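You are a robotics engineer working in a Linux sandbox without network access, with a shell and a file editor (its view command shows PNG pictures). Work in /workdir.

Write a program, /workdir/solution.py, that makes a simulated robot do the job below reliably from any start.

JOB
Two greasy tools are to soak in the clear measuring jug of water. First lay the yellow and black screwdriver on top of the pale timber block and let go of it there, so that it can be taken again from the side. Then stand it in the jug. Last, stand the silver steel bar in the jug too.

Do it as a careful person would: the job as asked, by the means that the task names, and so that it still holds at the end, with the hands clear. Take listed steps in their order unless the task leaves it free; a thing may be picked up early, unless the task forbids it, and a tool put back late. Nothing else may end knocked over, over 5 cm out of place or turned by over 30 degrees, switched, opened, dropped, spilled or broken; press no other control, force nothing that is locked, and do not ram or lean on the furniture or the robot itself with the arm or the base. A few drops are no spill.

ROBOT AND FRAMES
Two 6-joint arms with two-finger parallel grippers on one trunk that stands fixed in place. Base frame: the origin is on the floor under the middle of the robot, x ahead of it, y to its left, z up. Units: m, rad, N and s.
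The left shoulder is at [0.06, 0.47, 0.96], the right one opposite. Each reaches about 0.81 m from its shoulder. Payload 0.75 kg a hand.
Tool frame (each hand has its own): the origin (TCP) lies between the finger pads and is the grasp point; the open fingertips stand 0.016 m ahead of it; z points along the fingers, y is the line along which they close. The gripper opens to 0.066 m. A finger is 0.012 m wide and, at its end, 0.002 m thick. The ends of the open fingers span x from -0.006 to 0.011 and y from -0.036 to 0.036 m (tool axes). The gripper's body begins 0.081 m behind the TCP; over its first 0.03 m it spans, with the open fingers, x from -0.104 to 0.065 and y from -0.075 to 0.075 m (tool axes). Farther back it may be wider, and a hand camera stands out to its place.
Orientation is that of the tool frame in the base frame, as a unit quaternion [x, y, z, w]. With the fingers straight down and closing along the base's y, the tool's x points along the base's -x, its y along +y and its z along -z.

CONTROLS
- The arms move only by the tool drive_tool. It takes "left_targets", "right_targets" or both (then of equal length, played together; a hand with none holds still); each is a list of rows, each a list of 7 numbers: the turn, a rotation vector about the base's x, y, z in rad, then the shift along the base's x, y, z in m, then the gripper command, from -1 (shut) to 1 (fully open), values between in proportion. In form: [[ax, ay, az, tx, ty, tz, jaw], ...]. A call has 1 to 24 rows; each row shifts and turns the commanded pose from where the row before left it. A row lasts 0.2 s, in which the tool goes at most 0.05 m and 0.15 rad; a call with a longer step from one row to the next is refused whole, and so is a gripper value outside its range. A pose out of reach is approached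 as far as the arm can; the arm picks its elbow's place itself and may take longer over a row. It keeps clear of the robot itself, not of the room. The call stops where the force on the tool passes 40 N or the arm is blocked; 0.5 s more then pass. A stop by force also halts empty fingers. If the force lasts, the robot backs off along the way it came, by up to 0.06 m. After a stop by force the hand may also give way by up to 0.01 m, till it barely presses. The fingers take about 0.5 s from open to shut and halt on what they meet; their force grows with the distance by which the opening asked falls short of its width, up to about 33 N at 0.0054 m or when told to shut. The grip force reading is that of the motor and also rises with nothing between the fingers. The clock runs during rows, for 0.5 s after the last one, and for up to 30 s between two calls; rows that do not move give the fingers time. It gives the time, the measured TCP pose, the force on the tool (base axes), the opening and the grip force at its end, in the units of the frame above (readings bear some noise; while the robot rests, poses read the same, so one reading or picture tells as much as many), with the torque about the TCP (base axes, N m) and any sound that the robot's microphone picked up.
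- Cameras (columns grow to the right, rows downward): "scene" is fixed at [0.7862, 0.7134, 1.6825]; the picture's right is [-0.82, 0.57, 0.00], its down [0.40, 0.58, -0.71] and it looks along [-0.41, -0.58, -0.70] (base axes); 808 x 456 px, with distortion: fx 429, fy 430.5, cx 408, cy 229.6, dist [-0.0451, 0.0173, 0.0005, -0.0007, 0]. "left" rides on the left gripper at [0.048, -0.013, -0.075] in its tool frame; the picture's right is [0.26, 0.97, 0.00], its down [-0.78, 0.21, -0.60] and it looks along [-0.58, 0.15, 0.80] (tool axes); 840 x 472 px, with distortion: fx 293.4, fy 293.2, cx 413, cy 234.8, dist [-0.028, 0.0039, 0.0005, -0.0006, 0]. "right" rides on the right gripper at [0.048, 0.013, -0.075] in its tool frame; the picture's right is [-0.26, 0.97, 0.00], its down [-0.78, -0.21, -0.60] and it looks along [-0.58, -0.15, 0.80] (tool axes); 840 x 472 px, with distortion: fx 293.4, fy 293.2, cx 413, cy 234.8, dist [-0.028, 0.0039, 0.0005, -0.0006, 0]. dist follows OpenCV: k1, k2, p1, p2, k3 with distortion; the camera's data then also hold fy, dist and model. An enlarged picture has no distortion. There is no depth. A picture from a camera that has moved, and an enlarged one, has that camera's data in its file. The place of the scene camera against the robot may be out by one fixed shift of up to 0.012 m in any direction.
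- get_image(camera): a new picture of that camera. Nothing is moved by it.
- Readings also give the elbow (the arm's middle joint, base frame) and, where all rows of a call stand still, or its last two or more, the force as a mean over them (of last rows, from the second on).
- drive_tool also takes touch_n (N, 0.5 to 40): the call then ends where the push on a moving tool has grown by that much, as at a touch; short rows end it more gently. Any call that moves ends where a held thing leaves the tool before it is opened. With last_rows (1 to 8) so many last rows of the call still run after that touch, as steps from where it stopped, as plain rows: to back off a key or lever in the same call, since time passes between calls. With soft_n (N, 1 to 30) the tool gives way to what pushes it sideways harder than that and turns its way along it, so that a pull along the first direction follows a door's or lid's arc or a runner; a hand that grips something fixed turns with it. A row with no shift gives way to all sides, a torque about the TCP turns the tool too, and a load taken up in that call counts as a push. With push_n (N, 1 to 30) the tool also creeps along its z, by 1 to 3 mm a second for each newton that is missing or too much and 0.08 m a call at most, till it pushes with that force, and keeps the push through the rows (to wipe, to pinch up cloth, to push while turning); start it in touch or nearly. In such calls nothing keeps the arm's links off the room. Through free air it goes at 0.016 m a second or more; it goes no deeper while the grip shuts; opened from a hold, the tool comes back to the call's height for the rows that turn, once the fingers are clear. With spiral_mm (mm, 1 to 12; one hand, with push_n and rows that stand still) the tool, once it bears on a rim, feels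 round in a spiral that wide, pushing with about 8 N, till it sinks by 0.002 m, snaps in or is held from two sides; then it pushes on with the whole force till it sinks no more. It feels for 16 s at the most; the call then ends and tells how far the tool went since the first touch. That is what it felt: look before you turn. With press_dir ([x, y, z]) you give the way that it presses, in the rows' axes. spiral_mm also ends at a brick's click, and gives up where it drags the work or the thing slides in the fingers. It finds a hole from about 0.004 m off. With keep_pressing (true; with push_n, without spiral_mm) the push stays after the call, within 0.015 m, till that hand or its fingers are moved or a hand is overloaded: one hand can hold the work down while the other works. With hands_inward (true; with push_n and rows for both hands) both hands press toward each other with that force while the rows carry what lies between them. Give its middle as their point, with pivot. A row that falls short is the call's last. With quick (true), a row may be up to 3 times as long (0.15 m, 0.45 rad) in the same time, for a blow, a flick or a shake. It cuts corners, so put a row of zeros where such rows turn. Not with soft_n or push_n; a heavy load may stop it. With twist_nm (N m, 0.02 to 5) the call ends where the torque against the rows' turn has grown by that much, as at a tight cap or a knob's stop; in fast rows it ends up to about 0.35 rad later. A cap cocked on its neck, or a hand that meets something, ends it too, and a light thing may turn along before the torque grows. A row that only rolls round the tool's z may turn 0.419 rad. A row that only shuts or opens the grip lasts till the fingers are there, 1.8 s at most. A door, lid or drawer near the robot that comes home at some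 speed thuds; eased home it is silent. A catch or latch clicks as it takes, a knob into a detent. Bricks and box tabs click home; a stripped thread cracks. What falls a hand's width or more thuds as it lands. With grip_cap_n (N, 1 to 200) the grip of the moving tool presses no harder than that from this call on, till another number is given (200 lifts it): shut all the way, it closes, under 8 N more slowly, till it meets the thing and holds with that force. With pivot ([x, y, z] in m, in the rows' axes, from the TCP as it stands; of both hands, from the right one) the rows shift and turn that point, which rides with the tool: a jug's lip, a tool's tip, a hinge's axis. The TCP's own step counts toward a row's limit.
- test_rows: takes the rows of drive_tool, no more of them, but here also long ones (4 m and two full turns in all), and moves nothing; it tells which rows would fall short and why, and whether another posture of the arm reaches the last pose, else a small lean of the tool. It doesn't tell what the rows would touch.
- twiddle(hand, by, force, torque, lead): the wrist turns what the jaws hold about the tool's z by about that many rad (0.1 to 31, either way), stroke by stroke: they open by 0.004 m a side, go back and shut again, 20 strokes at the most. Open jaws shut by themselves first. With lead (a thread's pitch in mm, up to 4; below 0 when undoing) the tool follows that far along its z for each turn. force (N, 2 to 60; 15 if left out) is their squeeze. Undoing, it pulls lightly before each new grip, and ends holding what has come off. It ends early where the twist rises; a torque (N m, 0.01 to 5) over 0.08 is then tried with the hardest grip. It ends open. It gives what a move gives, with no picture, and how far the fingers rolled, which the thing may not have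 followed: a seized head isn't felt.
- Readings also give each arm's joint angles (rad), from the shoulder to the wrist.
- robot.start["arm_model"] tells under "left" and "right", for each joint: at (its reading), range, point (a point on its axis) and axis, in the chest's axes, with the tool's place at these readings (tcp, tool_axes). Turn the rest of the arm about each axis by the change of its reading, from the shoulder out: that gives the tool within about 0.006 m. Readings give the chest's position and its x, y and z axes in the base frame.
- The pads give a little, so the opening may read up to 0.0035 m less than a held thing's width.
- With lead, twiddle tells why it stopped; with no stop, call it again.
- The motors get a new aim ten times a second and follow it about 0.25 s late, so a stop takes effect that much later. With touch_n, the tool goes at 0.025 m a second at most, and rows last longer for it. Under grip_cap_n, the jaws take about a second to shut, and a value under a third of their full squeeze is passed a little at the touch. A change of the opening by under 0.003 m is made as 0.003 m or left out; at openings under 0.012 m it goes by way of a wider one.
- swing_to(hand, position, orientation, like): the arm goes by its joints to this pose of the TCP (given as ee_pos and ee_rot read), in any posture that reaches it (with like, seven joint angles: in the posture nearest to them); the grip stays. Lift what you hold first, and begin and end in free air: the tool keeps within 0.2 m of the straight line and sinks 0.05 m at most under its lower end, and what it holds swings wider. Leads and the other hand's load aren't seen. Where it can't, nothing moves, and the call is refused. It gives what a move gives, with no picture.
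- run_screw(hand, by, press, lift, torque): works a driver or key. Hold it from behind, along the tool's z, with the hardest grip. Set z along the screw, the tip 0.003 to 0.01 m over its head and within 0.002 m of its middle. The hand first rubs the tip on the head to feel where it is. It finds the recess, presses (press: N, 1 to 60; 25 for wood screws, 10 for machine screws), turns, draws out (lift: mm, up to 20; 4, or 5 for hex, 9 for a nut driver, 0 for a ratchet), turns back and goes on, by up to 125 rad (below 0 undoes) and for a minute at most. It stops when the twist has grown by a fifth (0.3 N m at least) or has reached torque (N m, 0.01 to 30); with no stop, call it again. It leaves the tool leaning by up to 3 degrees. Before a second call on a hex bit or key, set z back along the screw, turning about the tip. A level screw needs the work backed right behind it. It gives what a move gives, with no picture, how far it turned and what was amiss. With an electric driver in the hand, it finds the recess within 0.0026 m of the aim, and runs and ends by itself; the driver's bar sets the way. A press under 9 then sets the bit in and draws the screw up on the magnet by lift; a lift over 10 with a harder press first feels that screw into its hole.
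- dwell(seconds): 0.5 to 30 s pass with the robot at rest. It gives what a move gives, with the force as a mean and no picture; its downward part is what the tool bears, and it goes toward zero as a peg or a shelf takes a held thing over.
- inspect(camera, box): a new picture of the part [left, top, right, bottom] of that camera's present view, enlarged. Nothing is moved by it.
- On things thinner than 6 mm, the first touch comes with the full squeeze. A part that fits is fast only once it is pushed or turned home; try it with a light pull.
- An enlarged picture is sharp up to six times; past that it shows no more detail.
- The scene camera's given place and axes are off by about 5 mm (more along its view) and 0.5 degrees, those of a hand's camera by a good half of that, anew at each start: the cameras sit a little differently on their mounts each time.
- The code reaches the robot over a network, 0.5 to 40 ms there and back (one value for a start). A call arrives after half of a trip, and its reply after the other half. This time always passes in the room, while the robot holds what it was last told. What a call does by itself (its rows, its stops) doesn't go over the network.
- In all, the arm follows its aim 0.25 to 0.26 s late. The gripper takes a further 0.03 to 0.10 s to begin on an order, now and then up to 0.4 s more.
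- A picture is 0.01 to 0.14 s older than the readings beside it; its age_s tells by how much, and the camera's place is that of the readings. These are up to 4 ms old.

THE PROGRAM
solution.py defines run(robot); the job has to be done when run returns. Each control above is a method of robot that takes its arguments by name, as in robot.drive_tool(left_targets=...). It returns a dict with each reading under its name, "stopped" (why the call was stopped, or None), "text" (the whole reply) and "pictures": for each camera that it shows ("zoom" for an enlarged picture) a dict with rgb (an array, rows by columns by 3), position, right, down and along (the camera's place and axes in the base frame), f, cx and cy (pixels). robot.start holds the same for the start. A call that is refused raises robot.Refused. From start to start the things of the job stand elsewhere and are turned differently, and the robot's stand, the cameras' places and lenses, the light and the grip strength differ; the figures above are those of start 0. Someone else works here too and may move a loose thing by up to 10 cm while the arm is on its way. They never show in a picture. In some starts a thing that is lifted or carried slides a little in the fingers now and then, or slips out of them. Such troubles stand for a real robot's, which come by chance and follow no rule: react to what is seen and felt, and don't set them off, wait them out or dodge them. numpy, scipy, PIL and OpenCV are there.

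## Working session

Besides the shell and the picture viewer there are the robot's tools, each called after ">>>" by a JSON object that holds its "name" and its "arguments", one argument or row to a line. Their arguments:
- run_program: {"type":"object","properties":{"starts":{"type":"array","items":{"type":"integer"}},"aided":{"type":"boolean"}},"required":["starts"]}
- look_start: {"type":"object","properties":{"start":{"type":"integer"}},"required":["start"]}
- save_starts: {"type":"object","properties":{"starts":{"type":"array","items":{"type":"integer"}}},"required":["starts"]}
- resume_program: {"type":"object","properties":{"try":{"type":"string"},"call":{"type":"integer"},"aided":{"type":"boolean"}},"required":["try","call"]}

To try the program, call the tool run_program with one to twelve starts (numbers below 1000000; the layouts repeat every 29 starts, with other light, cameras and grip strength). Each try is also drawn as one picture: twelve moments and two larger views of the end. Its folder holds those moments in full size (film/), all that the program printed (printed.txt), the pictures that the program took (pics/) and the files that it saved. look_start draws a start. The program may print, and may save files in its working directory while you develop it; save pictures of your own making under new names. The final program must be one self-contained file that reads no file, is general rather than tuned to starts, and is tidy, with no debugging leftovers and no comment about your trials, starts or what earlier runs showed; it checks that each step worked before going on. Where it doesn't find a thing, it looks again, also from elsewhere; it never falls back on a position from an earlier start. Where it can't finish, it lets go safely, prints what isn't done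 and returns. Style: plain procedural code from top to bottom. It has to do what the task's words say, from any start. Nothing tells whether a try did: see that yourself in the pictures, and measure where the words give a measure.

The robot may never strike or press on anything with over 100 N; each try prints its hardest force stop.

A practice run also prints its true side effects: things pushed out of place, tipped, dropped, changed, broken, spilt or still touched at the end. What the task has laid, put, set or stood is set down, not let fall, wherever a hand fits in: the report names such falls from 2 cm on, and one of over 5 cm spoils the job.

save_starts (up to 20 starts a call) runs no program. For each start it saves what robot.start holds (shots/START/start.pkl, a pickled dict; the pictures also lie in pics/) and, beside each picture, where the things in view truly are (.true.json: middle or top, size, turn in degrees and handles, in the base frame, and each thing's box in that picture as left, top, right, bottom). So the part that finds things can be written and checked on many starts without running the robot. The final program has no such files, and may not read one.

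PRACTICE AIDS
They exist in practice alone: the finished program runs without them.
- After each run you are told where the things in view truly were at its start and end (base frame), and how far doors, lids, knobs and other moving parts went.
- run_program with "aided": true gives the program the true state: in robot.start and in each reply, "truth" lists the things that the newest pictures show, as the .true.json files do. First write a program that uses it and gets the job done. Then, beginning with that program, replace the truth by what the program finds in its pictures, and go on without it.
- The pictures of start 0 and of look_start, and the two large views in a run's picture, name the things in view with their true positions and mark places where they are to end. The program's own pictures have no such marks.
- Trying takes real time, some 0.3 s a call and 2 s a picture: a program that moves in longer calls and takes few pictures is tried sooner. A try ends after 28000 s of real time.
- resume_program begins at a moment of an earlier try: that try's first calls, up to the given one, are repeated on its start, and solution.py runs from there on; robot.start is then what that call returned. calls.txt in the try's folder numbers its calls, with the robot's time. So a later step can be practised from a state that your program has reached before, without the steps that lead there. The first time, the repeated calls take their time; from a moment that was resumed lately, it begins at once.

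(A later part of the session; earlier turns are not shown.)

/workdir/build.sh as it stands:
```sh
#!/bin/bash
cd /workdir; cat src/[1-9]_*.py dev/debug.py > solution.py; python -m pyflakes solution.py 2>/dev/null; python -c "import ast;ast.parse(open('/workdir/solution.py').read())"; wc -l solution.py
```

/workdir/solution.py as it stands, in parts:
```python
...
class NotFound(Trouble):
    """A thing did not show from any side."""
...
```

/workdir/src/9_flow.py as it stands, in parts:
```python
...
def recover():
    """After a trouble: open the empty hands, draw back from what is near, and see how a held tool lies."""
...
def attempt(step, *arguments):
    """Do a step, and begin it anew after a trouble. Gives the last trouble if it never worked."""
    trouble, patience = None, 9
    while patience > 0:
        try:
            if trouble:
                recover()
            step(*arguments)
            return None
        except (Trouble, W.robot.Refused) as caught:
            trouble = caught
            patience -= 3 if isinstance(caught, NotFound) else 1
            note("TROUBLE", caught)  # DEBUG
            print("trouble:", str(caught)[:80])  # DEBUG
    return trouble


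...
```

View /workdir/pics/a.png

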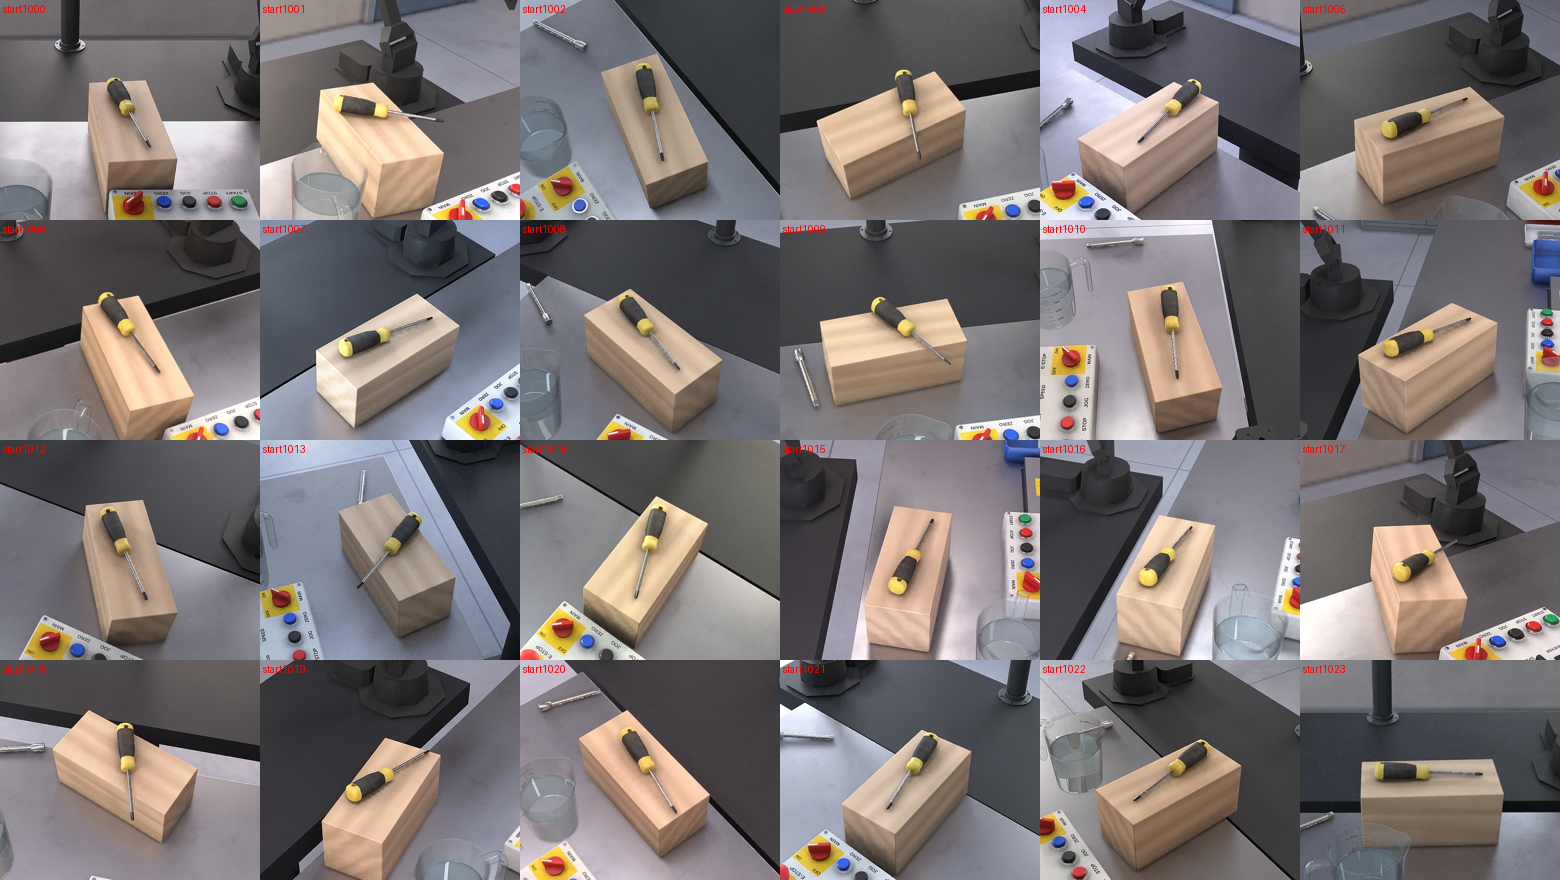

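```bash
cd /workdir && sed -n 620,1075p solution.py
```

```text
    """Pixels at which points appear."""
    local = (points - view.place) @ view.axes
    xy = np.clip(local[..., :2] / np.maximum(local[..., 2:], 0.004), -8, 8)
    if view.dist is not None:
        k1, k2, p1, p2 = view.dist[:4]
        square = np.minimum(dot(xy, xy), 4)[..., None]
        xy = xy * (1 + k1 * square + k2 * square ** 2 + 2 * (xy @ [p2, p1])[..., None]) + square * [p2, p1]
    return xy * view.focal + view.middle


def sample(image, pixels):
    """Values of an image at pixels of any shape; 0 outside it."""
    flat = pixels.reshape(-1, 2).astype(np.float32)
    padded = np.concatenate([flat, np.zeros((1024 - len(flat) % 1024, 2), np.float32)])
    values = cv2.remap(image, padded.reshape(-1, 1024, 2), None, cv2.INTER_LINEAR)
    return values.reshape((-1,) + image.shape[2:])[:len(flat)].reshape(pixels.shape[:-1] + image.shape[2:])


def zoom_box(camera, middle):
    """The part of a camera's picture round a point that shows millimetres when enlarged, or None if all of it does."""
    whole = W.whole[camera]
    whole.place, whole.axes = camera_pose(camera, {hand: read_joints(hand) for hand in HANDS})
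    zoom = depth_of(whole, middle) / whole.focal[0] / PIXEL
    if zoom < 1.5:
        return None
    size = np.array(whole.rgb.shape[1::-1])
    half = size / 2 / zoom
    centre = np.clip(project(whole, middle), half, size - half)
    return [int(v) for v in np.r_[centre - half, centre + half]]


def look(camera, middle=None):
    """A new view from a camera: all of it, or the part round a point."""
    box = None if middle is None else zoom_box(camera, middle)
    reply = W.robot.inspect(camera=camera, box=box) if box else W.robot.get_image(camera=camera)
    view = add_colours(make_view(camera, reply["pictures"]["zoom" if box else camera]))
    return view


def viewpoints(hand, target, distance, coming):
    """Free postures from which a hand's camera sees the target past its fingers, and their lines of sight."""
    place, axes = W.mount[hand]
    bearing = yaw_of(target - W.shoulder[hand])
    R = facing(*grid(bearing + np.radians(np.arange(-60, 61, 20)), np.radians(np.arange(5, 100, 10)),
                     np.radians(np.arange(0, 360, 20))))
    sight = apply(R, unit(axes[:, 2] - 0.42 * axes[:, 1]))
    q = joints_for(hand, target - distance * sight - apply(R, place), R)
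    good = joint_room(q) > 0.08
    for other in {joints, coming}:
        good[good] = clearance(hand, q[good], FULL_OPENING, other=other) > 0.045
    return q[good], sight[good]


# ---------------------------------------------------------------- fitting models to pictures


def best_of(score, candidates, count=1):
    """The candidates that score highest."""
    scores = np.concatenate([score(part) for part in np.array_split(candidates, len(candidates) // 1500 + 1)])
    return candidates[np.argsort(-scores)[:count]]


def refine(score, guess, spread, rounds=8):
    """Improve a guess by random trials in a shrinking neighbourhood."""
    for k in range(rounds):
        trials = guess + W.random.normal(size=(150, len(guess))) * spread * 0.7 ** k
        guess = best_of(score, np.r_[[guess], trials])[0]
    return guess


def probe(view, image, points):
    """An image's values where points appear, and whether they are in plain sight."""
    pixels = project(view, points)
    return sample(image, pixels), sample(view.free, pixels) > np.abs(depth_of(view, points))


def edge_match(view, points, directions):
    """How well, from -1 to 1, the edges at points run in those directions, and whether they are in sight."""
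    field, seen = probe(view, view.edges, points)
    x, y = np.moveaxis(unit(project(view, points + 0.001 * directions) - project(view, points)), -1, 0)
    return field[..., 0] * (x * x - y * y) + field[..., 1] * 2 * x * y, seen


def placed(places, points):
    """Points given about each of many places (x, y, yaw), in the base frame."""
    return points @ inverse(turn(2, places[..., 2])) + spot(places)[..., None, :]


# ---------------------------------------------------------------- the block, and calibration on it


def block_outline(view, places, count):
    """Points on the block's edges, the edges' directions, outward normals and whether they are on its outline."""
    middle, half = BLOCK_BOX.mean(0), np.ptp(BLOCK_BOX, axis=0) / 2 - BLOCK_BEVEL
    axis, first, second, along = grid(range(3), (-1, 1), (-1, 1), np.linspace(-1, 1, 2 * count + 1)[1::2])
    sides = np.eye(3)[(axis + 1) % 3] * first[:, None], np.eye(3)[(axis + 2) % 3] * second[:, None]
    points = placed(places, middle + half * (sides[0] + sides[1] + np.eye(3)[axis] * along[:, None]))
    edges, *sides = (v @ inverse(turn(2, places[..., 2])) for v in (np.eye(3)[axis], *sides))
    sight = points - view.place
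    normals = unit(np.cross(edges, sight))
    normals *= np.sign(dot(normals, sides[0] + sides[1]))[..., None]
    return points, edges, normals, dot(sides[0], sight) * dot(sides[1], sight) < 0


def block_score(view, places, width):
    """The share of the block's outline that has wood just inside it and none just outside."""
    points, _, normals, on_outline = block_outline(view, places, 4)
    inside, seen = probe(view, view.wood, points - width * normals)
    outside, _ = probe(view, view.wood, points + width * normals)
    return ((inside - outside) * (seen & on_outline)).sum(-1) / on_outline.sum(-1)


def spot_block(view):
    """The block's rough place in a view, or None."""
    x, y = grid(np.arange(0.1, 0.7, 0.01), np.arange(-0.4, 0.55, 0.01))
    middles = spot(np.c_[x, y], BLOCK_BOX[:, 2].mean())
    wooden = probe(view, view.wood, middles[:, None] + 0.02 * heading(np.arange(6)))[0].mean(1) > 0.6
    if not wooden.any():
        return None
    k, yaw = grid(np.flatnonzero(wooden), np.arange(0, np.pi, 0.15))
    place = best_of(lambda places: block_score(view, places, 0.012), np.c_[x[k], y[k], yaw])[0]
    place = refine(lambda places: block_score(view, places, 0.004), place, [0.006, 0.006, 0.06], 5)
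    return place if block_score(view, place, 0.012) > 0.4 else None


def block_edges(view, place, reach):
    """Look for the block's outline within reach of where it is expected.

    Gives points on the edges and the edges' directions, about the block, and the rays that they were seen along.
    """
    points, edges, normals, on_outline = block_outline(view, place, 14)
    offsets = np.linspace(-1, 1, 61) * (reach + 0.003)
    across = points[:, None] + offsets[:, None] * normals[:, None]
    wood, seen = probe(view, view.wood, across)
    change = length(np.gradient(cv2.blur(probe(view, view.light, across)[0], (5, 1)), axis=1))
    step = cv2.filter2D(wood, -1, np.sign(-np.arange(-14.0, 15))[None] / 14, borderType=cv2.BORDER_REPLICATE)
    strength = np.maximum(step, 0) * change * cv2.erode(seen.astype(np.uint8), np.ones((1, 15), np.uint8))
    peak = strength.argmax(1)
    rows = np.arange(len(peak))
    good = on_outline & (seen.mean(1) > 0.7) & (step[rows, peak] > 0.25) & (np.abs(offsets[peak]) < reach)
    rays = unit(across[rows, peak] - view.place) @ view.axes
    return to_local(place, points[good]), edges[good] @ turn(2, place[2]), rays[good]


def edge_errors(camera_place, camera_axes, place, found):
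    """The angles by which rays miss the block's edges."""
    points, edges, rays = found
    planes = unit(np.cross(edges @ turn(2, place[2]).T, from_local(place, points) - camera_place))
    return dot(planes, rays @ camera_axes.T)


def fit_block(view, place):
    """The block's exact place in a calibrated view."""
    for reach in (0.012, 0.004):
        found = block_edges(view, place, reach)
        place = least_squares(lambda x: np.r_[x - place, edge_errors(view.place, view.axes, x, found) / 0.002],
                              place, loss="soft_l1").x
    return place


def fingertip_rays(views):
    """The rays along which a hand's camera sees the near corners of its open fingertips."""
    view = views[0]
    brightest = cv2.GaussianBlur(np.max([v.rgb.max(-1) for v in views], 0), (0, 0), 0.7)
    p, R, _ = forward(view.camera, view.joints[view.camera] + W.offsets[view.camera])
    x, y = grid(np.linspace(-0.012, 0.012, 97), np.linspace(-0.01, 0.01, 81))
    rays = []
    for corner in FINGERTIPS:
        points = p + (corner + np.c_[x, y * np.sign(corner[1]), 0 * x]) @ R.T
        patch = probe(view, brightest, points)[0].reshape(97, 81)
        dark = cv2.threshold(patch, 0, 1, cv2.THRESH_BINARY_INV + cv2.THRESH_OTSU)[1]
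        _, labels, sizes, _ = cv2.connectedComponentsWithStats(dark)
        outward = np.where(labels.ravel() == 1 + sizes[1:, 4].argmax(), x - 0.6 * y, -1)
        rays.append(unit(points[outward > outward.max() - 0.0003].mean(0) - view.place) @ view.axes)
    return np.array(rays)


def fingertip_errors(hand, rays):
    place, axes = corrected_mount(hand)
    return (unit(FINGERTIPS - place) @ axes - rays).ravel() / 0.003


def set_calibration(values):
    W.block, W.fixes["scene"] = values[:3], values[3:9]
    for hand, part in zip(HANDS, values[9:].reshape(2, 15)):
        W.offsets[hand], W.fixes[hand], W.shoulder[hand] = part[:6], part[6:12], W.stated_shoulder[hand] + part[12:]


def calibration_errors(values, views, found, tips):
    """For each view, how far the block's edges are from where these values put them, in units of their scatter."""
    set_calibration(values)
    errors = []
    for view, edges in zip(views, found):
        scatter = 0.005 if view.camera in HANDS else 0.001
        errors.append(edge_errors(*camera_pose(view.camera, view.joints), W.block, edges) / scatter)
    return errors + [fingertip_errors(hand, rays) for hand, rays in tips.items()]


def fit_calibration(views):
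    """Fit the joints' offsets, the cameras' mounts and the block's place to views of the block.

    Tells whether all views agree on them.
    """
    for_arm = np.r_[0.02, 0.008, 0.008, 0.05, 0.03, 0.04, np.repeat([0.003, 0.004, 0.005], 3)]
    likely = np.r_[np.ones(3), np.full(6, 0.007), for_arm, for_arm]
    values = first = np.r_[W.block, np.zeros(36)]

    def misfit(x, found, tips):
        softened = np.arcsinh(2 * np.concatenate(calibration_errors(x, views, found, tips))) / 2
        return np.r_[softened, (x - first) / likely]

    for reach in (0.04, 0.02, 0.008, 0.004, 0.003):
        set_calibration(values)
        found = [block_edges(place_view(view), W.block, reach) for view in views]
        tips = {hand: fingertip_rays([v for v in views if v.camera == hand]) for hand in HANDS if reach < 0.01}
        values = least_squares(misfit, values, args=(found, tips), x_scale=0.01, max_nfev=12).x
    errors = calibration_errors(values, views, found, tips)
    for view in views:
        place_view(view)
    return all((np.abs(error) < 1).sum() >= 12 for error in errors[:len(views)])


# ---------------------------------------------------------------- telling the things in pictures


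def seen_mean(values, seen):
    """The mean of the values that were seen; it fades where most were not."""
    return (values * seen).sum(-1) / np.maximum(seen.sum(-1), 0.6 * seen.shape[-1])


def panel_score(views, places):
    points = spot(places, TABLE)[..., None, :] + PANEL_MARKS[:, :3]
    matches = []
    for view in views:
        tint, seen = probe(view, view.tint, points)
        same_hue = ramp(dot(unit(tint), unit(PANEL_MARKS[:, 3:])), 0.75, 0.92)
        matches.append(seen * same_hue * ramp(length(tint), 0.2, 0.5))
    return (0.8 * np.max(matches, 0) + 0.2 * np.mean(matches, 0)).mean(-1)


def spot_panel(views):
    """The control panel's place, or None."""
    places = np.stack(grid(np.arange(0.35, 0.85, 0.003), np.arange(-0.1, 0.55, 0.003), 0.0), -1)
    place = np.median(best_of(lambda some: panel_score(views, some), places, 7), 0)
    return place if panel_score(views, place) > 0.55 else None


def jug_score(view, places):
    """How well the water's edge, the rim, the near half of the foot and the two sides show."""
    axis = spot(places)[..., None, :]
    near = yaw_of(view.place - axis)
    parts = []
    for z, half_arc, count in ((JUG_WATER, 3.04, 30), (JUG_RIM, 3.0, 20), (TABLE + 0.001, 1.1, 9)):
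        angles = near + np.linspace(-half_arc, half_arc, count)
        radius = jug_radius(z) + (-0.0015 if z == JUG_WATER else 0.001)
        parts.append(edge_match(view, axis + z * UP + radius * heading(angles), heading(angles + np.pi / 2)))
    side, z = grid((-1, 1), np.linspace(TABLE + 0.015, JUG_RIM - 0.02, 7))
    outward = heading(near + side * np.arccos(np.minimum(0.056 / length((view.place - axis)[..., :2]), 1)))
    sides = axis + z[:, None] * UP + (jug_radius(z)[:, None] + 0.001) * outward
    parts.append(edge_match(view, sides, UP + 0.055 * outward))
    return seen_mean(*np.concatenate(parts, -1))


def handle_score(view, places):
    """How well the jug's handle and spout show."""
    side, z = grid((-1, 1), np.linspace(TABLE + 0.025, TABLE + 0.11, 8))
    middles = placed(places, np.c_[0 * z + 0.096, 0 * z, z])
    across = unit(np.cross(UP, middles - view.place))
    half_width = 0.0105 - 0.004 * dot(across, heading(places[..., 2:])) ** 2
    handle = edge_match(view, middles + (side * half_width)[..., None] * across, UP)
    angles = np.linspace(-0.6, 0.6, 10)
    lip = placed(places, JUG_RIM * UP - (JUG_RADII[1] + spout_bulge(angles))[:, None] * heading(angles))
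    return seen_mean(*np.concatenate([handle, edge_match(view, lip, unit(np.gradient(lip, axis=-2)))], -1))


def spot_jug(views, near=None, least=0.42):
    """The jug's place and the yaw of its handle, or None."""
    def score(places):
        return np.mean([jug_score(view, places) for view in views], 0)

    middle, reach = ((0.5, -0.08), 0.34) if near is None else (near[:2], 0.14)
    places = middle + np.stack(grid(*[np.arange(-reach, reach, 0.004)] * 2), -1)
    place = refine(score, best_of(score, places)[0], 0.002, 4)
    if score(place) < least:
        return None
    turned = np.stack(grid(*place, np.arange(0, 2 * np.pi, 0.02)), -1)
    return best_of(lambda some: np.sum([handle_score(view, some) for view in views], 0), turned)[0]


def through_water(view, points):
    """Where points in the jug seem to be when they are seen through the water's surface."""
    steep = unit(view.place - points)[..., 2:]
    return points + np.maximum(JUG_WATER - points[..., 2:], 0) * (1 - steep / np.sqrt(0.77 + steep ** 2)) * UP


def tool_score(view, name, middles, directions, doubt=0.45, wet=False):
    """How much a view looks like the tool at each of these places, about 1 at best.

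    Hidden marks that would speak against the tool count with the weight of the doubt.
    """
    toward = view.place - middles
    side = unit(np.cross(directions, toward))
    axes = np.stack([directions + 0 * side, side, np.cross(side, directions)], -2)
    total = 0
    for kind, weight, first, last, offsets in TOOLS[name].marks:
        s, offset, sign = grid(np.linspace(first, last, 3 + int((last - first) / 0.012)), offsets, (-1, 1))
        bulge = np.sqrt(np.maximum(np.interp(s, *TOOLS[name].profile) ** 2 - offset ** 2, 0))
        points = middles[..., None, :] + np.c_[s, sign * offset, bulge] @ axes
        if wet:
            points = through_water(view, points)
        if kind == "lengthwise":
            values, seen = edge_match(view, points, directions[..., None, :])
        else:
            values, seen = probe(view, getattr(view, kind), points)
        total = total + weight * np.where(seen, values, 0.4 if weight > 0 else doubt).mean(-1)
    return total


def newness(before, after, points):
    """How much, from 0 to 1, points have changed between two views from one place, and whether they show."""
    (old, was_seen), (new, seen) = probe(before, before.light, points), probe(after, after.light, points)
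    change = np.log((new + 0.1) / (old + 0.1))
    seen &= was_seen
    exposure = np.median(change[seen]) if seen.any() else 0
    return ramp(np.abs(change - exposure).mean(-1), 0.06, 0.16), seen


def arrival_score(before, after, name, middles, directions):
    """How well, up to 1, what is new in a view has the tool's outline at each of these places."""
    along, radii = TOOLS[name].profile
    s, sign = grid(np.linspace(along[0] + 0.005, along[-1] - 0.005, 20), (-1, 1))
    axes = np.stack([directions, unit(np.cross(directions, after.place - middles))], -2)
    radius = np.interp(s, along, radii)
    lines = [middles[..., None, :] + np.c_[s, sign * offset] @ axes
             for offset in (0.2 * radius, 0.7 * radius, radius + 0.005)]
    inner, outer, beside = seen_mean(*newness(before, after, np.array(lines)))
    return (inner + outer) / 2 - beside


def as_lie(values):
    """A tool's middle and direction from x, y, z, yaw and dip."""
    return values[..., :3], heading(values[..., 3], values[..., 4])


def without(view, things):
    """A copy of a view in which these things, each given by its corners, count as hidden."""
    rest = SimpleNamespace(**{**vars(view), "free": view.free.copy()})
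    for corners in things:
        if depth_of(view, corners).min() > 0.02:
            cv2.fillConvexPoly(rest.free, outline_of(view, corners), 0)
    return rest


def bare_table(view):
    """A view without the block, the jug and the furniture."""
    corners = np.stack(grid((0, 1), (0, 1), (0, 1)), -1), np.arange(3)
    angle, z = grid(np.arange(0, 6.2, 0.4), (TABLE, JUG_RIM))
    things = [from_local(W.block, BLOCK_BOX[corners]), spot(W.jug, z) + jug_radius(z)[:, None] * heading(angle)]
    return without(view, things + [from_local(W.panel, box[corners]) for box in FURNITURE_BOXES[[0, 3]]])


def tool_guesses(view, name, level, near):
    """Places (x, y, z, yaw, dip) at which a view hints at the tool lying at that level."""
    low, high = W.panel[:2] + TABLE_AREA if near is None else (near[:2] - 0.16, near[:2] + 0.16)
    points = np.stack(grid(*map(np.arange, low + 0.015, high, (0.003, 0.003)), level + TOOLS[name].height), -1)
    if level > TABLE:
        points = points[box_distance(to_local(W.block, points), BLOCK_BOX) < 0.04]
    else:
        reach = np.min([length(points - W.shoulder[hand]) for hand in HANDS], 0)
        points = points[(furniture_distance(points) > 0) & (reach < 0.68)]
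    points = points[depth_of(view, points) / view.focal[0] < TOOLS[name].coarsest]
    hint, seen = probe(view, view.busy if name == "bar" else view.yellow, points)
    k, yaw = grid(np.flatnonzero(seen & (hint > 0.4)), np.arange(0, 2 * np.pi, 0.07))
    guesses = np.c_[points[k] + 0.01 * heading(yaw), yaw, 0 * yaw]
    if name == "bar":
        for s in (-0.01, 0.045, -0.055):
            middles, directions = as_lie(guesses)
            guesses = guesses[edge_match(view, middles + s * directions, directions)[0] > 0.25]
    else:
        middles, directions = as_lie(guesses)
        guesses = guesses[probe(view, view.dark, middles - 0.045 * directions)[0] > 0.3]
    return guesses


def spot_tool(view, name, level, near=None):
    """The best match in a view for the tool lying at that level: its score and its lie."""
    if level == TABLE:
        view = bare_table(view)

    def score(values):
        return tool_score(view, name, *as_lie(values))

    guesses = tool_guesses(view, name, level, near)
    if not len(guesses):
        return 0.0, None
    guesses, matches = best_of(score, guesses, 2000), []
    while len(guesses) and len(matches) < 4:
        matches.append(refine(score, guesses[0], np.array([0.003, 0.003, 0, 0.04, 0]), 5))
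        alike = (length(guesses[:, :2] - guesses[0, :2]) < 0.04) & (np.cos(guesses[:, 3] - guesses[0, 3]) > 0.8)
        guesses = guesses[~alike]
    best = best_of(score, np.array(matches))[0]
    return score(best), as_lie(best)


def standing_lie(name, values):
    """A tool's lie in the jug from its foot's place about the jug's middle, and the yaw and angle of its lean."""
    rising = heading(values[..., 2], values[..., 3] - np.pi / 2)
    return spot(W.jug, JUG_FLOOR) + spot(values) + TOOLS[name].profile[0][-1] * rising, -rising


def standing_guesses(name):
    """The ways for a tool to lean in the jug, as values for standing_lie."""
    feet = np.arange(-0.045, 0.046, 0.015)
    values = np.stack(grid(feet, feet, np.arange(0, 2 * np.pi, 0.05), 0.0), -1)
    values[:, 3] = leaning(name, spot(values), values[:, 2])
    return values[length(values[:, :2]) < 0.048]


def screwdriver_in_jug(views):
    """The best match in any two of the views for the screwdriver leaning in the jug: its score and its lie."""
    def score(values):
        scores = [tool_score(view, "screwdriver", *standing_lie("screwdriver", values), wet=True) for view in views]
        return np.sort(scores, 0)[-2:].mean(0)

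    guesses = best_of(score, standing_guesses("screwdriver"), 4)
    matches = [refine(score, guess, np.array([0.003, 0.003, 0.04, 0.025]), 5) for guess in guesses]
    best = best_of(score, np.array(matches))[0]
    return score(best), standing_lie("screwdriver", best)


def bar_in_jug(earlier_views, views, screwdriver_lies):
    """The best match for the bar's top among what is new in the jug, the screwdriver aside: its score and its lie."""
    halves = np.concatenate([tool_balls("screwdriver", lie) for lie in screwdriver_lies]).reshape(-1, 7, 1, 4)
    middles, directions = standing_lie("bar", standing_guesses("bar"))
    s, offset = grid(np.linspace(-0.072, -0.02, 14), np.linspace(-0.004, 0.004, 5))
    scores = []
    for earlier, view in zip(earlier_views, views):
        ring = heading(np.arange(0, 6.2, 0.52)) @ view.axes.T
        view = without(view, through_water(view, halves[..., :3]) + (halves[..., 3:] + 0.002) * ring)
        side = np.cross(directions, unit(view.place - middles))
        points = through_water(view, middles[:, None] + np.c_[s, offset] @ np.stack([directions, unit(side)], 1))
        scores.append(seen_mean(*newness(earlier, view, points)) * ramp(length(side), -0.6, 0.4))
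    scores = np.sort(scores, 0)[-2:].mean(0)
    return scores.max(), (middles[scores.argmax()], directions[scores.argmax()])


def score_near(view, name, lie, doubt):
    """The best score in a view for the tool within millimetres of this lie."""
    def score(values):
        return tool_score(view, name, *as_lie(values), doubt)

    return score(refine(score, np.r_[lie[0], yaw_of(lie[1]), 0.0], np.array([0.0015, 0.0015, 0, 0.015, 0]), 3))


# ---------------------------------------------------------------- planning how to take and set down
```

```bash
cd /workdir && sed -n 1075,1548p solution.py
```

```text
def strain(q):
    """The cost of postures that are near the joints' limits or stretched out."""
    room = joint_room(q)
    return np.where(room > 0, ramp(room, 0.25, 0.0) + ramp(q[..., 2], 1.1, 0.5), np.inf)


def tightness(room):
    """The cost of passing things so closely."""
    return np.where(room > 0.002, 4 * ramp(room, 0.018, 0.002) ** 2, TOO_DEAR + 3 - 1000 * room)


def total_costs(costs, added_costs, batch=30):
    """Add further costs to those of the candidates that may still turn out the cheapest; the others become endless."""
    totals, order = np.full(len(costs), np.inf), np.argsort(costs)
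    for first in range(0, min(len(order), 300), batch):
        some = order[first:first + batch]
        if costs[some[0]] >= totals.min():
            break
        totals[some] = costs[some] + added_costs(some)
    return totals


def cheapest(costs, added_costs, batch=30):
    totals = total_costs(costs, added_costs, batch)
    return totals.argmin(), totals.min()


def plan_grasp(hand, name, lie, grips, slants, flips=(1, -1)):
    """The best way to grip a lying tool at one of these places along it, with the fingers at one of these slants."""
    tool = TOOLS[name]
    s, slant, flip, lean = grid(grips, np.radians(slants), flips, np.radians([0, 6, -6, 13, -13, 21, -21, 30, -30]))
    onward = -np.sign(s)[:, None] * lie[1]
    R = frame(onward, -UP) @ turn(0, lean) @ turn(2, slant) @ facing(0.0, 0.0, flip * np.pi / 2)
    lowest = (R[:, 2] @ (finger_points(tool.gap, FINGER[:1, 0]).reshape(-1, 3) - PAD).T).min(1)
    depth = np.maximum((np.interp(s, *tool.profile) - 0.0015 + lowest) / R[:, 2, 2], 0.004)
    p = lie[0] + s[:, None] * lie[1] - apply(R, PAD) - depth[:, None] * R[:, :, 2]
    q = joints_for(hand, p, R)
    away, up = straight(hand, q, -0.065 * R[:, :, 2]), straight(hand, q, 0.04 * UP, 2)
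    path = np.concatenate([q[:, None], away, up], 1)
    costs = (strain(path).max(1) + 2 * np.abs(lean) + np.abs(slant - slant[0]) + 20 * np.abs(s - s[0])
             + np.where(depth < 0.016, 2 * ramp(depth, 0.011, 0.016), np.inf))
    k, cost = cheapest(costs, lambda some: tightness(clearance(hand, path[some], tool.gap, resting=True).min(1)))
    return SimpleNamespace(cost=cost, hand=hand, name=name, lie=lie, approach=[*away[k, ::-1], q[k]], lift=up[k],
                           held=(name, ((lie[0] - p[k]) @ R[k], lie[1] @ R[k])))


def block_lies(name):
    """Ways for a tool to lie on the block, and their costs: off its middle, near its edges or over them."""
    x, y, yaw = grid((0, -0.03, 0.03), (0, -0.022, 0.022), np.radians(np.arange(0, 360, 10)))
    middles, directions = np.c_[x, y, 0 * x + BLOCK_TOP + TOOLS[name].height], heading(yaw)
    along = np.r_[TOOLS[name].middle_grips[0], TOOLS[name].profile[0][0] + 0.02, TOOLS[name].profile[0][-1]]
    inside = (BLOCK_BOX[1, :2] - np.abs(middles[:, None] + along[:, None] * directions[:, None])[..., :2]).min(-1)
    near_edge = ramp(inside, np.array([0.05, 0.02, 0.02]), np.array([0.02, -0.02, -0.03]))
    return from_local(W.block, middles), heading(yaw + W.block[2]), 10 * np.hypot(x, y) + near_edge @ [3, 1, 1.5]


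def table_lies(name, near):
    """Ways for a tool to lie on a free part of the table, and their costs."""
    x, y, yaw = grid(*[np.arange(-0.3, 0.31, 0.05)] * 2, np.radians(np.arange(0, 360, 20)))
    middles = spot(near, TABLE + TOOLS[name].height) + np.c_[x, y, 0 * x]
    inside = (middles[:, :2] - W.panel[:2] - TABLE_AREA[0]).min(1)
    free = (inside > 0.08) & (room_distance(middles, 0.08) > 0.07)
    return middles[free], heading(yaw[free]), (3 * np.hypot(x, y) + ramp(inside, 0.15, 0.08))[free]


def plan_laying(hand, held, lies):
    """The best of these lies for the held tool, such that the hand by the jug can take it again from the side."""
    name, (middle, direction) = held
    tool = TOOLS[name]
    across = np.cross(direction, [0, 1, 0])
    onward, under = np.copysign(1, direction[2]), np.copysign(1, (middle - PAD + [0, 0, 0.006]) @ across)
    # A tool that has sagged in the fingers is set down far end first, which turns it back.
    sag = max(np.radians(tool.slants[0]) - np.arctan2(under * across[2], abs(direction[2])), 0)
    middle, direction = shifted_hold(held[1], sag * onward * under)
    held = (name, (middle, direction))
    k, roll = grid(np.arange(len(lies[0])), np.radians([0, 12, -12, 25, -25]))
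    middles, directions, costs = (part[k] for part in lies)
    R = frame(directions, -UP) @ turn(0, roll) @ frame(direction, under * np.cross(direction, [0, 1, 0])).T
    lowest = (R[:, 2] @ (finger_points(tool.gap, FINGER[:2, 0]).reshape(-1, 3) - middle).T).min(1) + tool.height
    drop = np.maximum(0.002 - lowest, 0.001)
    q = joints_for(hand, middles + drop[:, None] * UP - apply(R, middle), R)
    lever = onward * middle @ direction + tool.profile[0][-1]
    arc = [straight(hand, q, lever * ((1 - np.cos(angle)) * onward * directions + np.sin(angle) * UP), 1)
           for angle in np.linspace(sag, 0, 4)]
    up, down = (straight(hand, start, 0.05 * UP - 0.015 * R[:, :, 2], 3) for start in (q, arc[0][:, 0]))
    path = np.concatenate([down[:, ::-1], *arc], 1)

    def added_costs(some):
        one = some[0]
        cost = tightness(clearance(hand, path[one], tool.gap, held, resting=True).min())
        if cost > TOO_DEAR:
            return cost
        again = plan_grasp(jug_hand(), name, (middles[one], directions[one]), tool.end_grips, tool.slants)
        return cost + min(again.cost, 8)

    costs = (costs + strain(np.concatenate([path, up], 1)).max(1) + 2 * np.abs(np.sin(roll))
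             + np.where(drop < 0.015, 200 * drop, np.inf))
    best, cost = cheapest(costs, added_costs, 1)
    return SimpleNamespace(cost=cost, approach=path[best], retreat=up[best], gap=tool.gap,
                           lie=(middles[best], directions[best]))


def plan_laying_aside(hand, held):
    """The best way to lay the held tool on the table, or else on the block."""
    middles, directions, costs = block_lies(held[0])
    both = zip(table_lies(held[0], pose(hand)[0]), (middles, directions, costs + 2))
    return plan_laying(hand, held, [np.concatenate(pair) for pair in both])


def jug_hand():
    return min(HANDS, key=lambda hand: length(W.shoulder[hand][:2] - W.jug[:2]) + 0.1 * (hand == "left"))


def leaning(name, feet, toward):
    """The angle at which a tool leans on the jug's wall toward that yaw, with its foot so far from the jug's middle."""
    ahead = dot(feet, heading(toward))
    radius = JUG_RADII[1] - 0.002 - max(TOOLS[name].profile[1])
    return np.arctan2(np.sqrt(np.maximum(radius ** 2 - dot(feet, feet) + ahead ** 2, 0)) - ahead, JUG_RIM - JUG_FLOOR)


def standing_paths(hand, held, choices):
    """For each set of choices: the way into the jug and out of it, the tool's lie in the end, and the cost.

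    The choices are: the yaw toward which the tool is to lean, its foot's place behind and aside of the jug's middle,
    the angle and the height that it has yet to settle by, the hand's swing round it, and its tilt and place at entry.
    """
    name, (middle, direction) = held
    toward, behind, aside, slack, drop, swing, pour, entry = choices.T
    half, sign = TOOLS[name].profile[0][-1], np.sign(middle @ direction)
    bearing = yaw_of(spot(W.jug) - W.shoulder[hand])
    feet = apply(turn(2, toward), np.c_[-behind, aside, 0 * aside])
    lean = leaning(name, feet, toward)
    R = frame(-heading(toward, lean - slack - np.pi / 2), heading(bearing + swing))
    R = R @ frame(sign * direction, np.cross(direction, [0, 1, 0]) * np.sign(direction[0])).T
    # The tool goes in tilted toward the arm, which takes less reach, and is righted as it sinks.
    out = np.array([1, 0.85, 0.65, 0.45, 0.25, 0.1, 0])
    tilted = turn(2, bearing) @ turn(1, -pour[:, None] * out) @ turn(2, -bearing) @ R[:, None]
    low = spot(W.jug, JUG_FLOOR + drop) + feet
    high = spot(W.jug, JUG_RIM + 0.028) + entry[:, None] * heading(bearing)
    foot_path = low[:, None] + out[:, None] * (high - low)[:, None]
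    inward = joints_for(hand, foot_path - apply(tilted, middle + sign * half * direction), tilted)
    # The open fingers follow the screwdriver's handle till it rests on the rim, so as not to roll it as they leave.
    follow = (name == "screwdriver") * (slack * (half + length(middle)) + 0.003)
    aside_path = straight(hand, inward[:, -1], follow[:, None] * heading(toward), 1)
    away = straight(hand, aside_path[:, 0], 0.015 * UP - 0.075 * R[:, :, 2])
    outward = np.concatenate([inward[:, -1:], aside_path, away], 1)
    rising = heading(toward, lean - np.pi / 2)
    costs = (strain(np.concatenate([inward, outward], 1)).max(1) + 0.4 * pour + 90 * drop + 20 * np.abs(aside)
             + (slack / 0.22) ** 2 + ramp(lean, 0.36, 0.5) + np.where(lean - slack > 0.07, 0, np.inf))
    # Should the tool swing down in the fingers, it had best still hang over the jug's mouth.
    costs += ramp(length(forward(hand, inward[:, 0])[0][:, :2] - W.jug[:2]), 0.035, 0.1)
    if name == "screwdriver":
        costs += 3 * ramp(np.cos(toward - bearing), 0.1, -1.0) + ramp(behind, 0.035, 0.0)
    return inward, outward, (spot(low, JUG_FLOOR) + half * rising, -sign * rising), costs


def plan_standing(hand, held):
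    """The best way to stand the held tool in the jug. The screwdriver is to lean out of the bar's way."""
    low = np.array([-4, -0.01, -0.032, 0.03, 0.004, -np.pi, 0.0, -0.03])
    high = np.array([4, 0.034, 0.032, 0.3, 0.015, np.pi, 1.1, 0.02])
    step = np.minimum(1.5 * (high - low), 2.5)
    width = 2 * np.interp(-held[1][0] @ held[1][1], *TOOLS[held[0]].profile)
    gap = 1.4 * width + 0.006

    def costs_of(choices):
        inward, outward, _, costs = standing_paths(hand, held, choices)
        within_reach = np.isfinite(costs)
        at_bottom = np.zeros(len(costs))
        at_bottom[within_reach] = tightness(clearance(hand, inward[within_reach, -1], width, held, resting=True))

        def on_the_way(some):
            going_in = clearance(hand, inward[some], width, held, resting=True).min(1)
            return tightness(np.minimum(going_in, clearance(hand, outward[some], gap).min(1))) - at_bottom[some]

        return total_costs(costs + at_bottom, on_the_way)

    cost, choice = np.inf, low
    for enough in (3, 4, 6, TOO_DEAR, TOO_DEAR, TOO_DEAR):
        trials = W.random.uniform(low, high, (6000, 8))
        for spread in (0.15, 0.12, 0.1, 0.08, 0.06, 0.04, 0.03, 0):
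            totals = costs_of(trials)
            parents = trials[np.argsort(totals)[np.arange(90) ** 2 // 1500]]
            trials = np.clip(np.r_[parents[:1], parents[1:] + spread * step * W.random.normal(size=(89, 8))], low, high)
        if totals.min() < cost:
            cost, choice = totals.min(), parents[0]
        if cost < enough:
            break
    inward, outward, lies, _ = standing_paths(hand, held, choice[None])
    return SimpleNamespace(cost=cost, approach=inward[0], retreat=outward[0], gap=gap, lie=(lies[0][0], lies[1][0]))


def plan_top_grasp(name, lie):
    """The best way for either hand to take a tool from above, near its centre of gravity."""
    return min((plan_grasp(hand, name, lie, TOOLS[name].middle_grips, (90, 75, 105, 60, 120)) for hand in HANDS),
               key=lambda plan: plan.cost)


def plan_side_grasp(name, lie):
    """The best way to take a tool from the side, by one end, such that it can be stood in the jug."""
    tool = TOOLS[name]
    plans, costs = [], []
    for hand, s, slant, flip in zip(*grid(HANDS, tool.end_grips, tool.slants, (1, -1))):
        plans.append(plan_grasp(str(hand), name, lie, [s], [slant], [flip]))
        costs.append(plans[-1].cost + 0.02 * abs(slant - tool.slants[0]) + (hand != jug_hand()) + 0.8)

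    def standing_cost(some):
        return max(plan_standing(plans[some[0]].hand, plans[some[0]].held).cost - 0.8, 0)

    k, cost = cheapest(np.array(costs), standing_cost, 1)
    plans[k].cost = cost
    return plans[k]


# ---------------------------------------------------------------- looking for the things


def hidden_share(places, points):
    """The share of the points that block, jug and furniture hide from each of these places."""
    rays = points[:, None] + np.linspace(0.06, 1, 40)[:, None] * (places[:, None] - points)[:, :, None]
    blocked = np.zeros(rays.shape[:-1], bool)
    if W.panel is not None:
        blocked |= (furniture_distance(rays) < 0) | (box_distance(to_local(W.block, rays), BLOCK_BOX) < 0.004)
    if W.jug is not None and length(points[0, :2] - W.jug[:2]) > JUG_RADII[1]:
        blocked |= jug_distance(rays) < 0.004
    return blocked.any(-1).mean(-1)


def framing_cost(hand, q, points):
    """How far the points lie outside the part of the hand's picture that the fingers leave free."""
    p, R, _ = forward(hand, q)
    local = ((points - p[:, None]) @ R - W.mount[hand][0]) @ W.mount[hand][1]
    return ramp(np.abs(local[..., 1] / local[..., 2] + 0.48), 0.15, 0.45).max(-1)


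def view_from(hand, points, distance, liking, coming=joints):
    """A view of the points from a hand's camera, from about that distance.

    Liking rates postures and lines of sight; coming gives the posture that the other arm is about to take.
    """
    found, costs = [], []
    for more in (0, 0.05, 0.1, 0.17, 0.25, 0.35, 0.5, 0.65):
        q, sight = viewpoints(hand, points[0], distance + more, coming)
        found.append(q)
        costs.append(6 * more + 5 * hidden_share(points[0] - (distance + more) * sight, points) - liking(q, sight))
    q, costs = np.concatenate(found), np.concatenate(costs)
    costs += 3 * framing_cost(hand, q, points) + strain(q) + 0.08 * np.abs(q - joints(hand)).sum(1)
    for goal in q[np.argsort(costs)[:8]]:
        if route(hand, joints(hand), goal):
            grip(hand, FULL_OPENING)
            travel(hand, goal)
            return look(hand, points[0])
    raise Trouble("the %s camera cannot be brought to look there" % hand)


def nearer_hand(point):
    return min(HANDS, key=lambda hand: length(W.shoulder[hand] - point))


def view_from_above(hand, points, distance, dip):
    """A view from a hand's camera that dips by about that angle, with the other arm out of the way."""
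    park(OTHER[hand])
    return view_from(hand, points, distance, lambda q, sight: -2 * np.abs(np.arcsin(-sight[:, 2]) - dip))


def wide_views(x):
    """Views of what is about that far ahead, one after another: from the scene camera, then from the hands."""
    yield look("scene")
    for more, y, dip in ((0, 0.1, 1.0), (0, -0.1, 1.0), (0, 0.3, 1.2), (0, -0.3, 1.2),
                         (0.1, 0.05, 0.7), (-0.1, -0.05, 0.7)):
        point = np.array([x + more, y, TABLE + 0.05])
        yield view_from_above(nearer_hand(point), point[None], 0.42, dip)


def find_block():
    for view in wide_views(0.33):
        place = spot_block(view)
        if place is not None:
            return place
    raise NotFound("the block is not to be seen")


def find_panel():
    views = []
    for view in wide_views(0.53):
        views.append(view)
        place = spot_panel(views)
        if place is not None:
            return place
    raise NotFound("the control panel is not to be seen")


def find_jug():
    for view in wide_views(0.53):
        guess = spot_jug([view], least=0.2)
        if guess is not None:
            middle = spot(guess, JUG_WATER)
            views = [look("scene", middle), view_from_above("right", middle[None], 0.33, 0.9)]
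            place = spot_jug(views, guess)
            if place is not None:
                return place
    raise NotFound("the jug is not to be seen")


def calibration_view(hand, middle, roll, dip):
    """A view of a point from a hand's camera, with about that roll of the wrist and that dip."""
    def liking(q, sight):
        return -np.abs(q[:, 5] - roll) - 0.5 * np.abs(q[:, 3]) - 2 * np.abs(np.arcsin(-sight[:, 2]) - dip)

    return view_from(hand, middle[None], 0.36, liking)


def calibrate():
    """Look at the block from all cameras, and from each hand in four postures, and fit the calibration."""
    middle = spot(W.block, BLOCK_BOX[:, 2].mean())
    park(*HANDS)
    views = [look("scene", middle)]
    for hand in HANDS:
        for roll, dip in ((2.4, 0.7), (0.8, 1.2), (-0.8, 0.6), (-2.4, 1.0)):
            views.append(calibration_view(hand, middle, roll, dip))
        park(hand)
    if not fit_calibration(views):
        raise Trouble("the views of the block do not agree")


def survey():
    """Calibrate, and find what stands on the table."""
    W.block = W.panel = W.jug = None
    for hand in HANDS:
        anchor(hand)
        park(hand)
    W.block = find_block()
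    calibrate()
    W.panel = find_panel()
    W.jug = find_jug()


def best_sighting(view, name, near=None):
    """The best match in a view for the tool lying on the table or on the block: its score and its lie."""
    return max((spot_tool(view, name, level, near) for level in (TABLE, BLOCK_TOP)), key=lambda found: found[0])


def close_look(hand, name, lie):
    """The tool's exact lie as a hand's camera sees it from near, or None if it is not about there."""
    for dip, least, within in ((1.57, 0.72, 0.04), (1.57, 0.72, 0.04), (1.1, 0.62, 0.008)):
        score, seen = best_sighting(view_from_above(hand, middle_and_ends(name, lie), 0.26, dip), name, lie[0])
        if score < 0.5:
            return None
        if score > least and length(seen[0] - lie[0]) < within:
            return seen
        lie = seen
    return None


def search_views(near):
    """Views in which a tool may show, one after another, beginning near that point."""
    x, y = grid((-0.22, 0.02), (-0.38, -0.12, 0.14, 0.4))
    tiles = spot(W.panel, TABLE) + np.c_[x, y, 0 * x]
    tiles = np.r_[[near], tiles[np.argsort(length(tiles - near))]]
    for tile in tiles:
        yield look("scene", tile)
    for tile in tiles:
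        yield view_from_above(nearer_hand(tile), tile[None], 0.3, 1.45)


def locate(name, hand=None):
    """Find a tool that lies on the table or on the block, and measure its lie with that hand or the nearer one."""
    near = W.last_seen[name]
    W.tools.pop(name, None)
    park(*HANDS)
    refuted = []
    for view in search_views(near):
        score, lie = best_sighting(view, name)
        if score > 0.55 and not any(length(lie[0] - point) < 0.03 for point in refuted):
            refuted.append(lie[0])
            lie = close_look(hand or nearer_hand(lie[0]), name, lie)
            if lie is not None:
                W.tools[name], W.last_seen[name] = lie, lie[0]
                return lie
    raise NotFound("the %s is not to be found" % name)


def jug_views():
    """Views of the jug from all cameras, and from the same postures as the earlier ones if there are any."""
    middle = spot(W.jug, JUG_RIM - 0.01)
    lean = W.tools["screwdriver"][1] if "screwdriver" in W.tools else UP
    views = []
    for hand, earlier in zip_longest(HANDS, W.jug_views[:2]):
        park(OTHER[hand])
        if earlier:
            grip(hand, FULL_OPENING)
            travel(hand, earlier.joints[hand] + W.offsets[hand])
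            views.append(look(hand, middle))
        else:
            views.append(view_from(hand, middle[None], 0.26,
                                   lambda _, sight: 2.5 * length(np.cross(sight, lean)) - 3 * sight[:, 2]))
        park(hand)
    return views + [look("scene", middle)]


def stands_in_jug(name):
    """Look whether the tool stands in the jug, and note how."""
    views = jug_views()
    place = spot_jug(views, W.jug)
    if place is not None:
        W.jug[:2] = place[:2]
    score, lie = screwdriver_in_jug(views)
    if name == "screwdriver":
        W.jug_views = views
    else:
        score, lie = bar_in_jug(W.jug_views, views, [lie, W.tools["screwdriver"]])
    if score > TOOLS[name].least_in_jug:
        W.tools[name] = lie
    return score > TOOLS[name].least_in_jug


def watch(hand, q):
    """Views, from the other hand and from the scene camera, of where the held tool is in posture q."""
    p, R, _ = forward(hand, q)
    points = p + middle_and_ends(*W.held[hand]) @ R.T
    beside = view_from(OTHER[hand], points, 0.42, lambda _, sight: 3 * np.abs(sight @ R[:, 1]) - 2 * sight[:, 2],
                       coming=lambda _: q)
    return [beside, look("scene", points[0])]


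def hold_score(view, earlier, name, middles, directions, play):
    """How much a view speaks for the tool at each of these places, allowing for that much play to the sides."""
    side = unit(np.cross(directions, view.place - middles))
    scores = []
    for aside, onward in zip(*grid(np.linspace(-play, play, 9), (-0.004, 0, 0.004))):
        places = middles + aside * side + onward * directions, directions
        scores.append(tool_score(view, name, *places, 0.1) - 0.3 - 8 * abs(aside))
        if earlier:
            scores[-1] += arrival_score(earlier, view, name, *places) - 0.15
    return np.max(scores, 0)


def fit_hold(hand, views, before):
    """By which angle and length the held tool has turned and slid, judging by these views and the earlier ones."""
    name, lie = W.held[hand]
    p, R = pose(hand)
    turned = np.stack(grid(np.radians(np.arange(-111, 112, 1.5)), 0.0))
    slid = np.stack(grid(np.radians(np.arange(-30, 31, 2)), np.outer((-1, 1), np.arange(0.016, 0.1, 0.008))))
    angle, slide = np.c_[turned, slid]
    middles, directions = (v @ R.T for v in shifted_hold(lie, angle, slide))
    scores = -0.1 * ramp(np.abs(angle), 0, 0.15) - 0.2 * np.abs(angle) - 0.4 * (slide != 0)
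    for view, earlier in zip_longest(views, before):
        toward = unit(view.place - p - middles)
        weights = ramp(length(np.cross(directions, toward)), 0.3, 0.6) * (0.5 + 0.7 * np.abs(toward @ R[:, 1]))
        play = 0.0024 if view.camera == hand else 0.006
        scores = scores + weights * hold_score(view, earlier, name, p + middles, directions, play)
    k = scores.argmax()
    return (angle[k], slide[k]) if scores[k] > 0.1 else (0.0, 0.0)


def check_hold(hand, before=()):
    """See with all cameras how the tool lies in the fingers. Tells whether it has moved in them."""
    name, lie = W.held[hand]
    p, R = pose(hand)
    views = [look(view.camera, p + R @ lie[0]) for view in before] or watch(hand, joints(hand))
    angle, slide = fit_hold(hand, views + [look(hand)], before)
    moved = abs(angle) > 0.12 or slide != 0
    if moved:
        W.held[hand] = (name, shifted_hold(lie, angle, slide))
    return moved


def check_places():
    """See that the block and the jug are still where they were, else note where they are now."""
    block_view, jug_view = look("scene", spot(W.block, BLOCK_TOP)), look("scene", spot(W.jug, JUG_WATER))
    block, jug = spot_block(block_view), spot_jug([jug_view], W.jug)
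    if block is not None and block_score(block_view, block, 0.008) > block_score(block_view, W.block, 0.008) + 0.15:
        W.block = fit_block(block_view, block)
```

```bash
cd /workdir && python - <<'E'
p='src/9_flow.py'
s=open(p).read()
old='''            if trouble:
                recover()
'''
new='''            if trouble:
                print("Trying again: %s." % trouble)
                recover()
'''
assert s.count(old)==1
s=s.replace(old,new)
old2='''            print("trouble:", str(caught)[:80])  # DEBUG
'''
assert s.count(old2)==1
s=s.replace(old2,'')
open(p,'w').write(s)
E
./build.sh && cat >> solution.py <<'E'

_run2, _lower, _set_down = run, lower, set_down
_S = {"n": 0, "broken": False}
def lower(hand, postures):
    _S["n"] += 1
    if _S["n"] == _S["at"]:
        _S["broken"] = True
        raise NotFound("test failure")
    _lower(hand, postures)
def set_down(planner):
    if _S["broken"] and (_S["all"] or planner is not plan_laying_aside):
        raise NotFound("test failure 2")
    return _set_down(planner)
def run(robot):
    x = [t for t in robot.start["truth"] if "timber" in t["name"]][0]["centre"][0]
    _S["at"], _S["all"] = {0.439: (1, True), 0.395: (2, True), 0.346: (3, True), 0.343: (2, False)}[round(x, 3)]
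    _run2(robot)
E
```

```text
1839 solution.py
```

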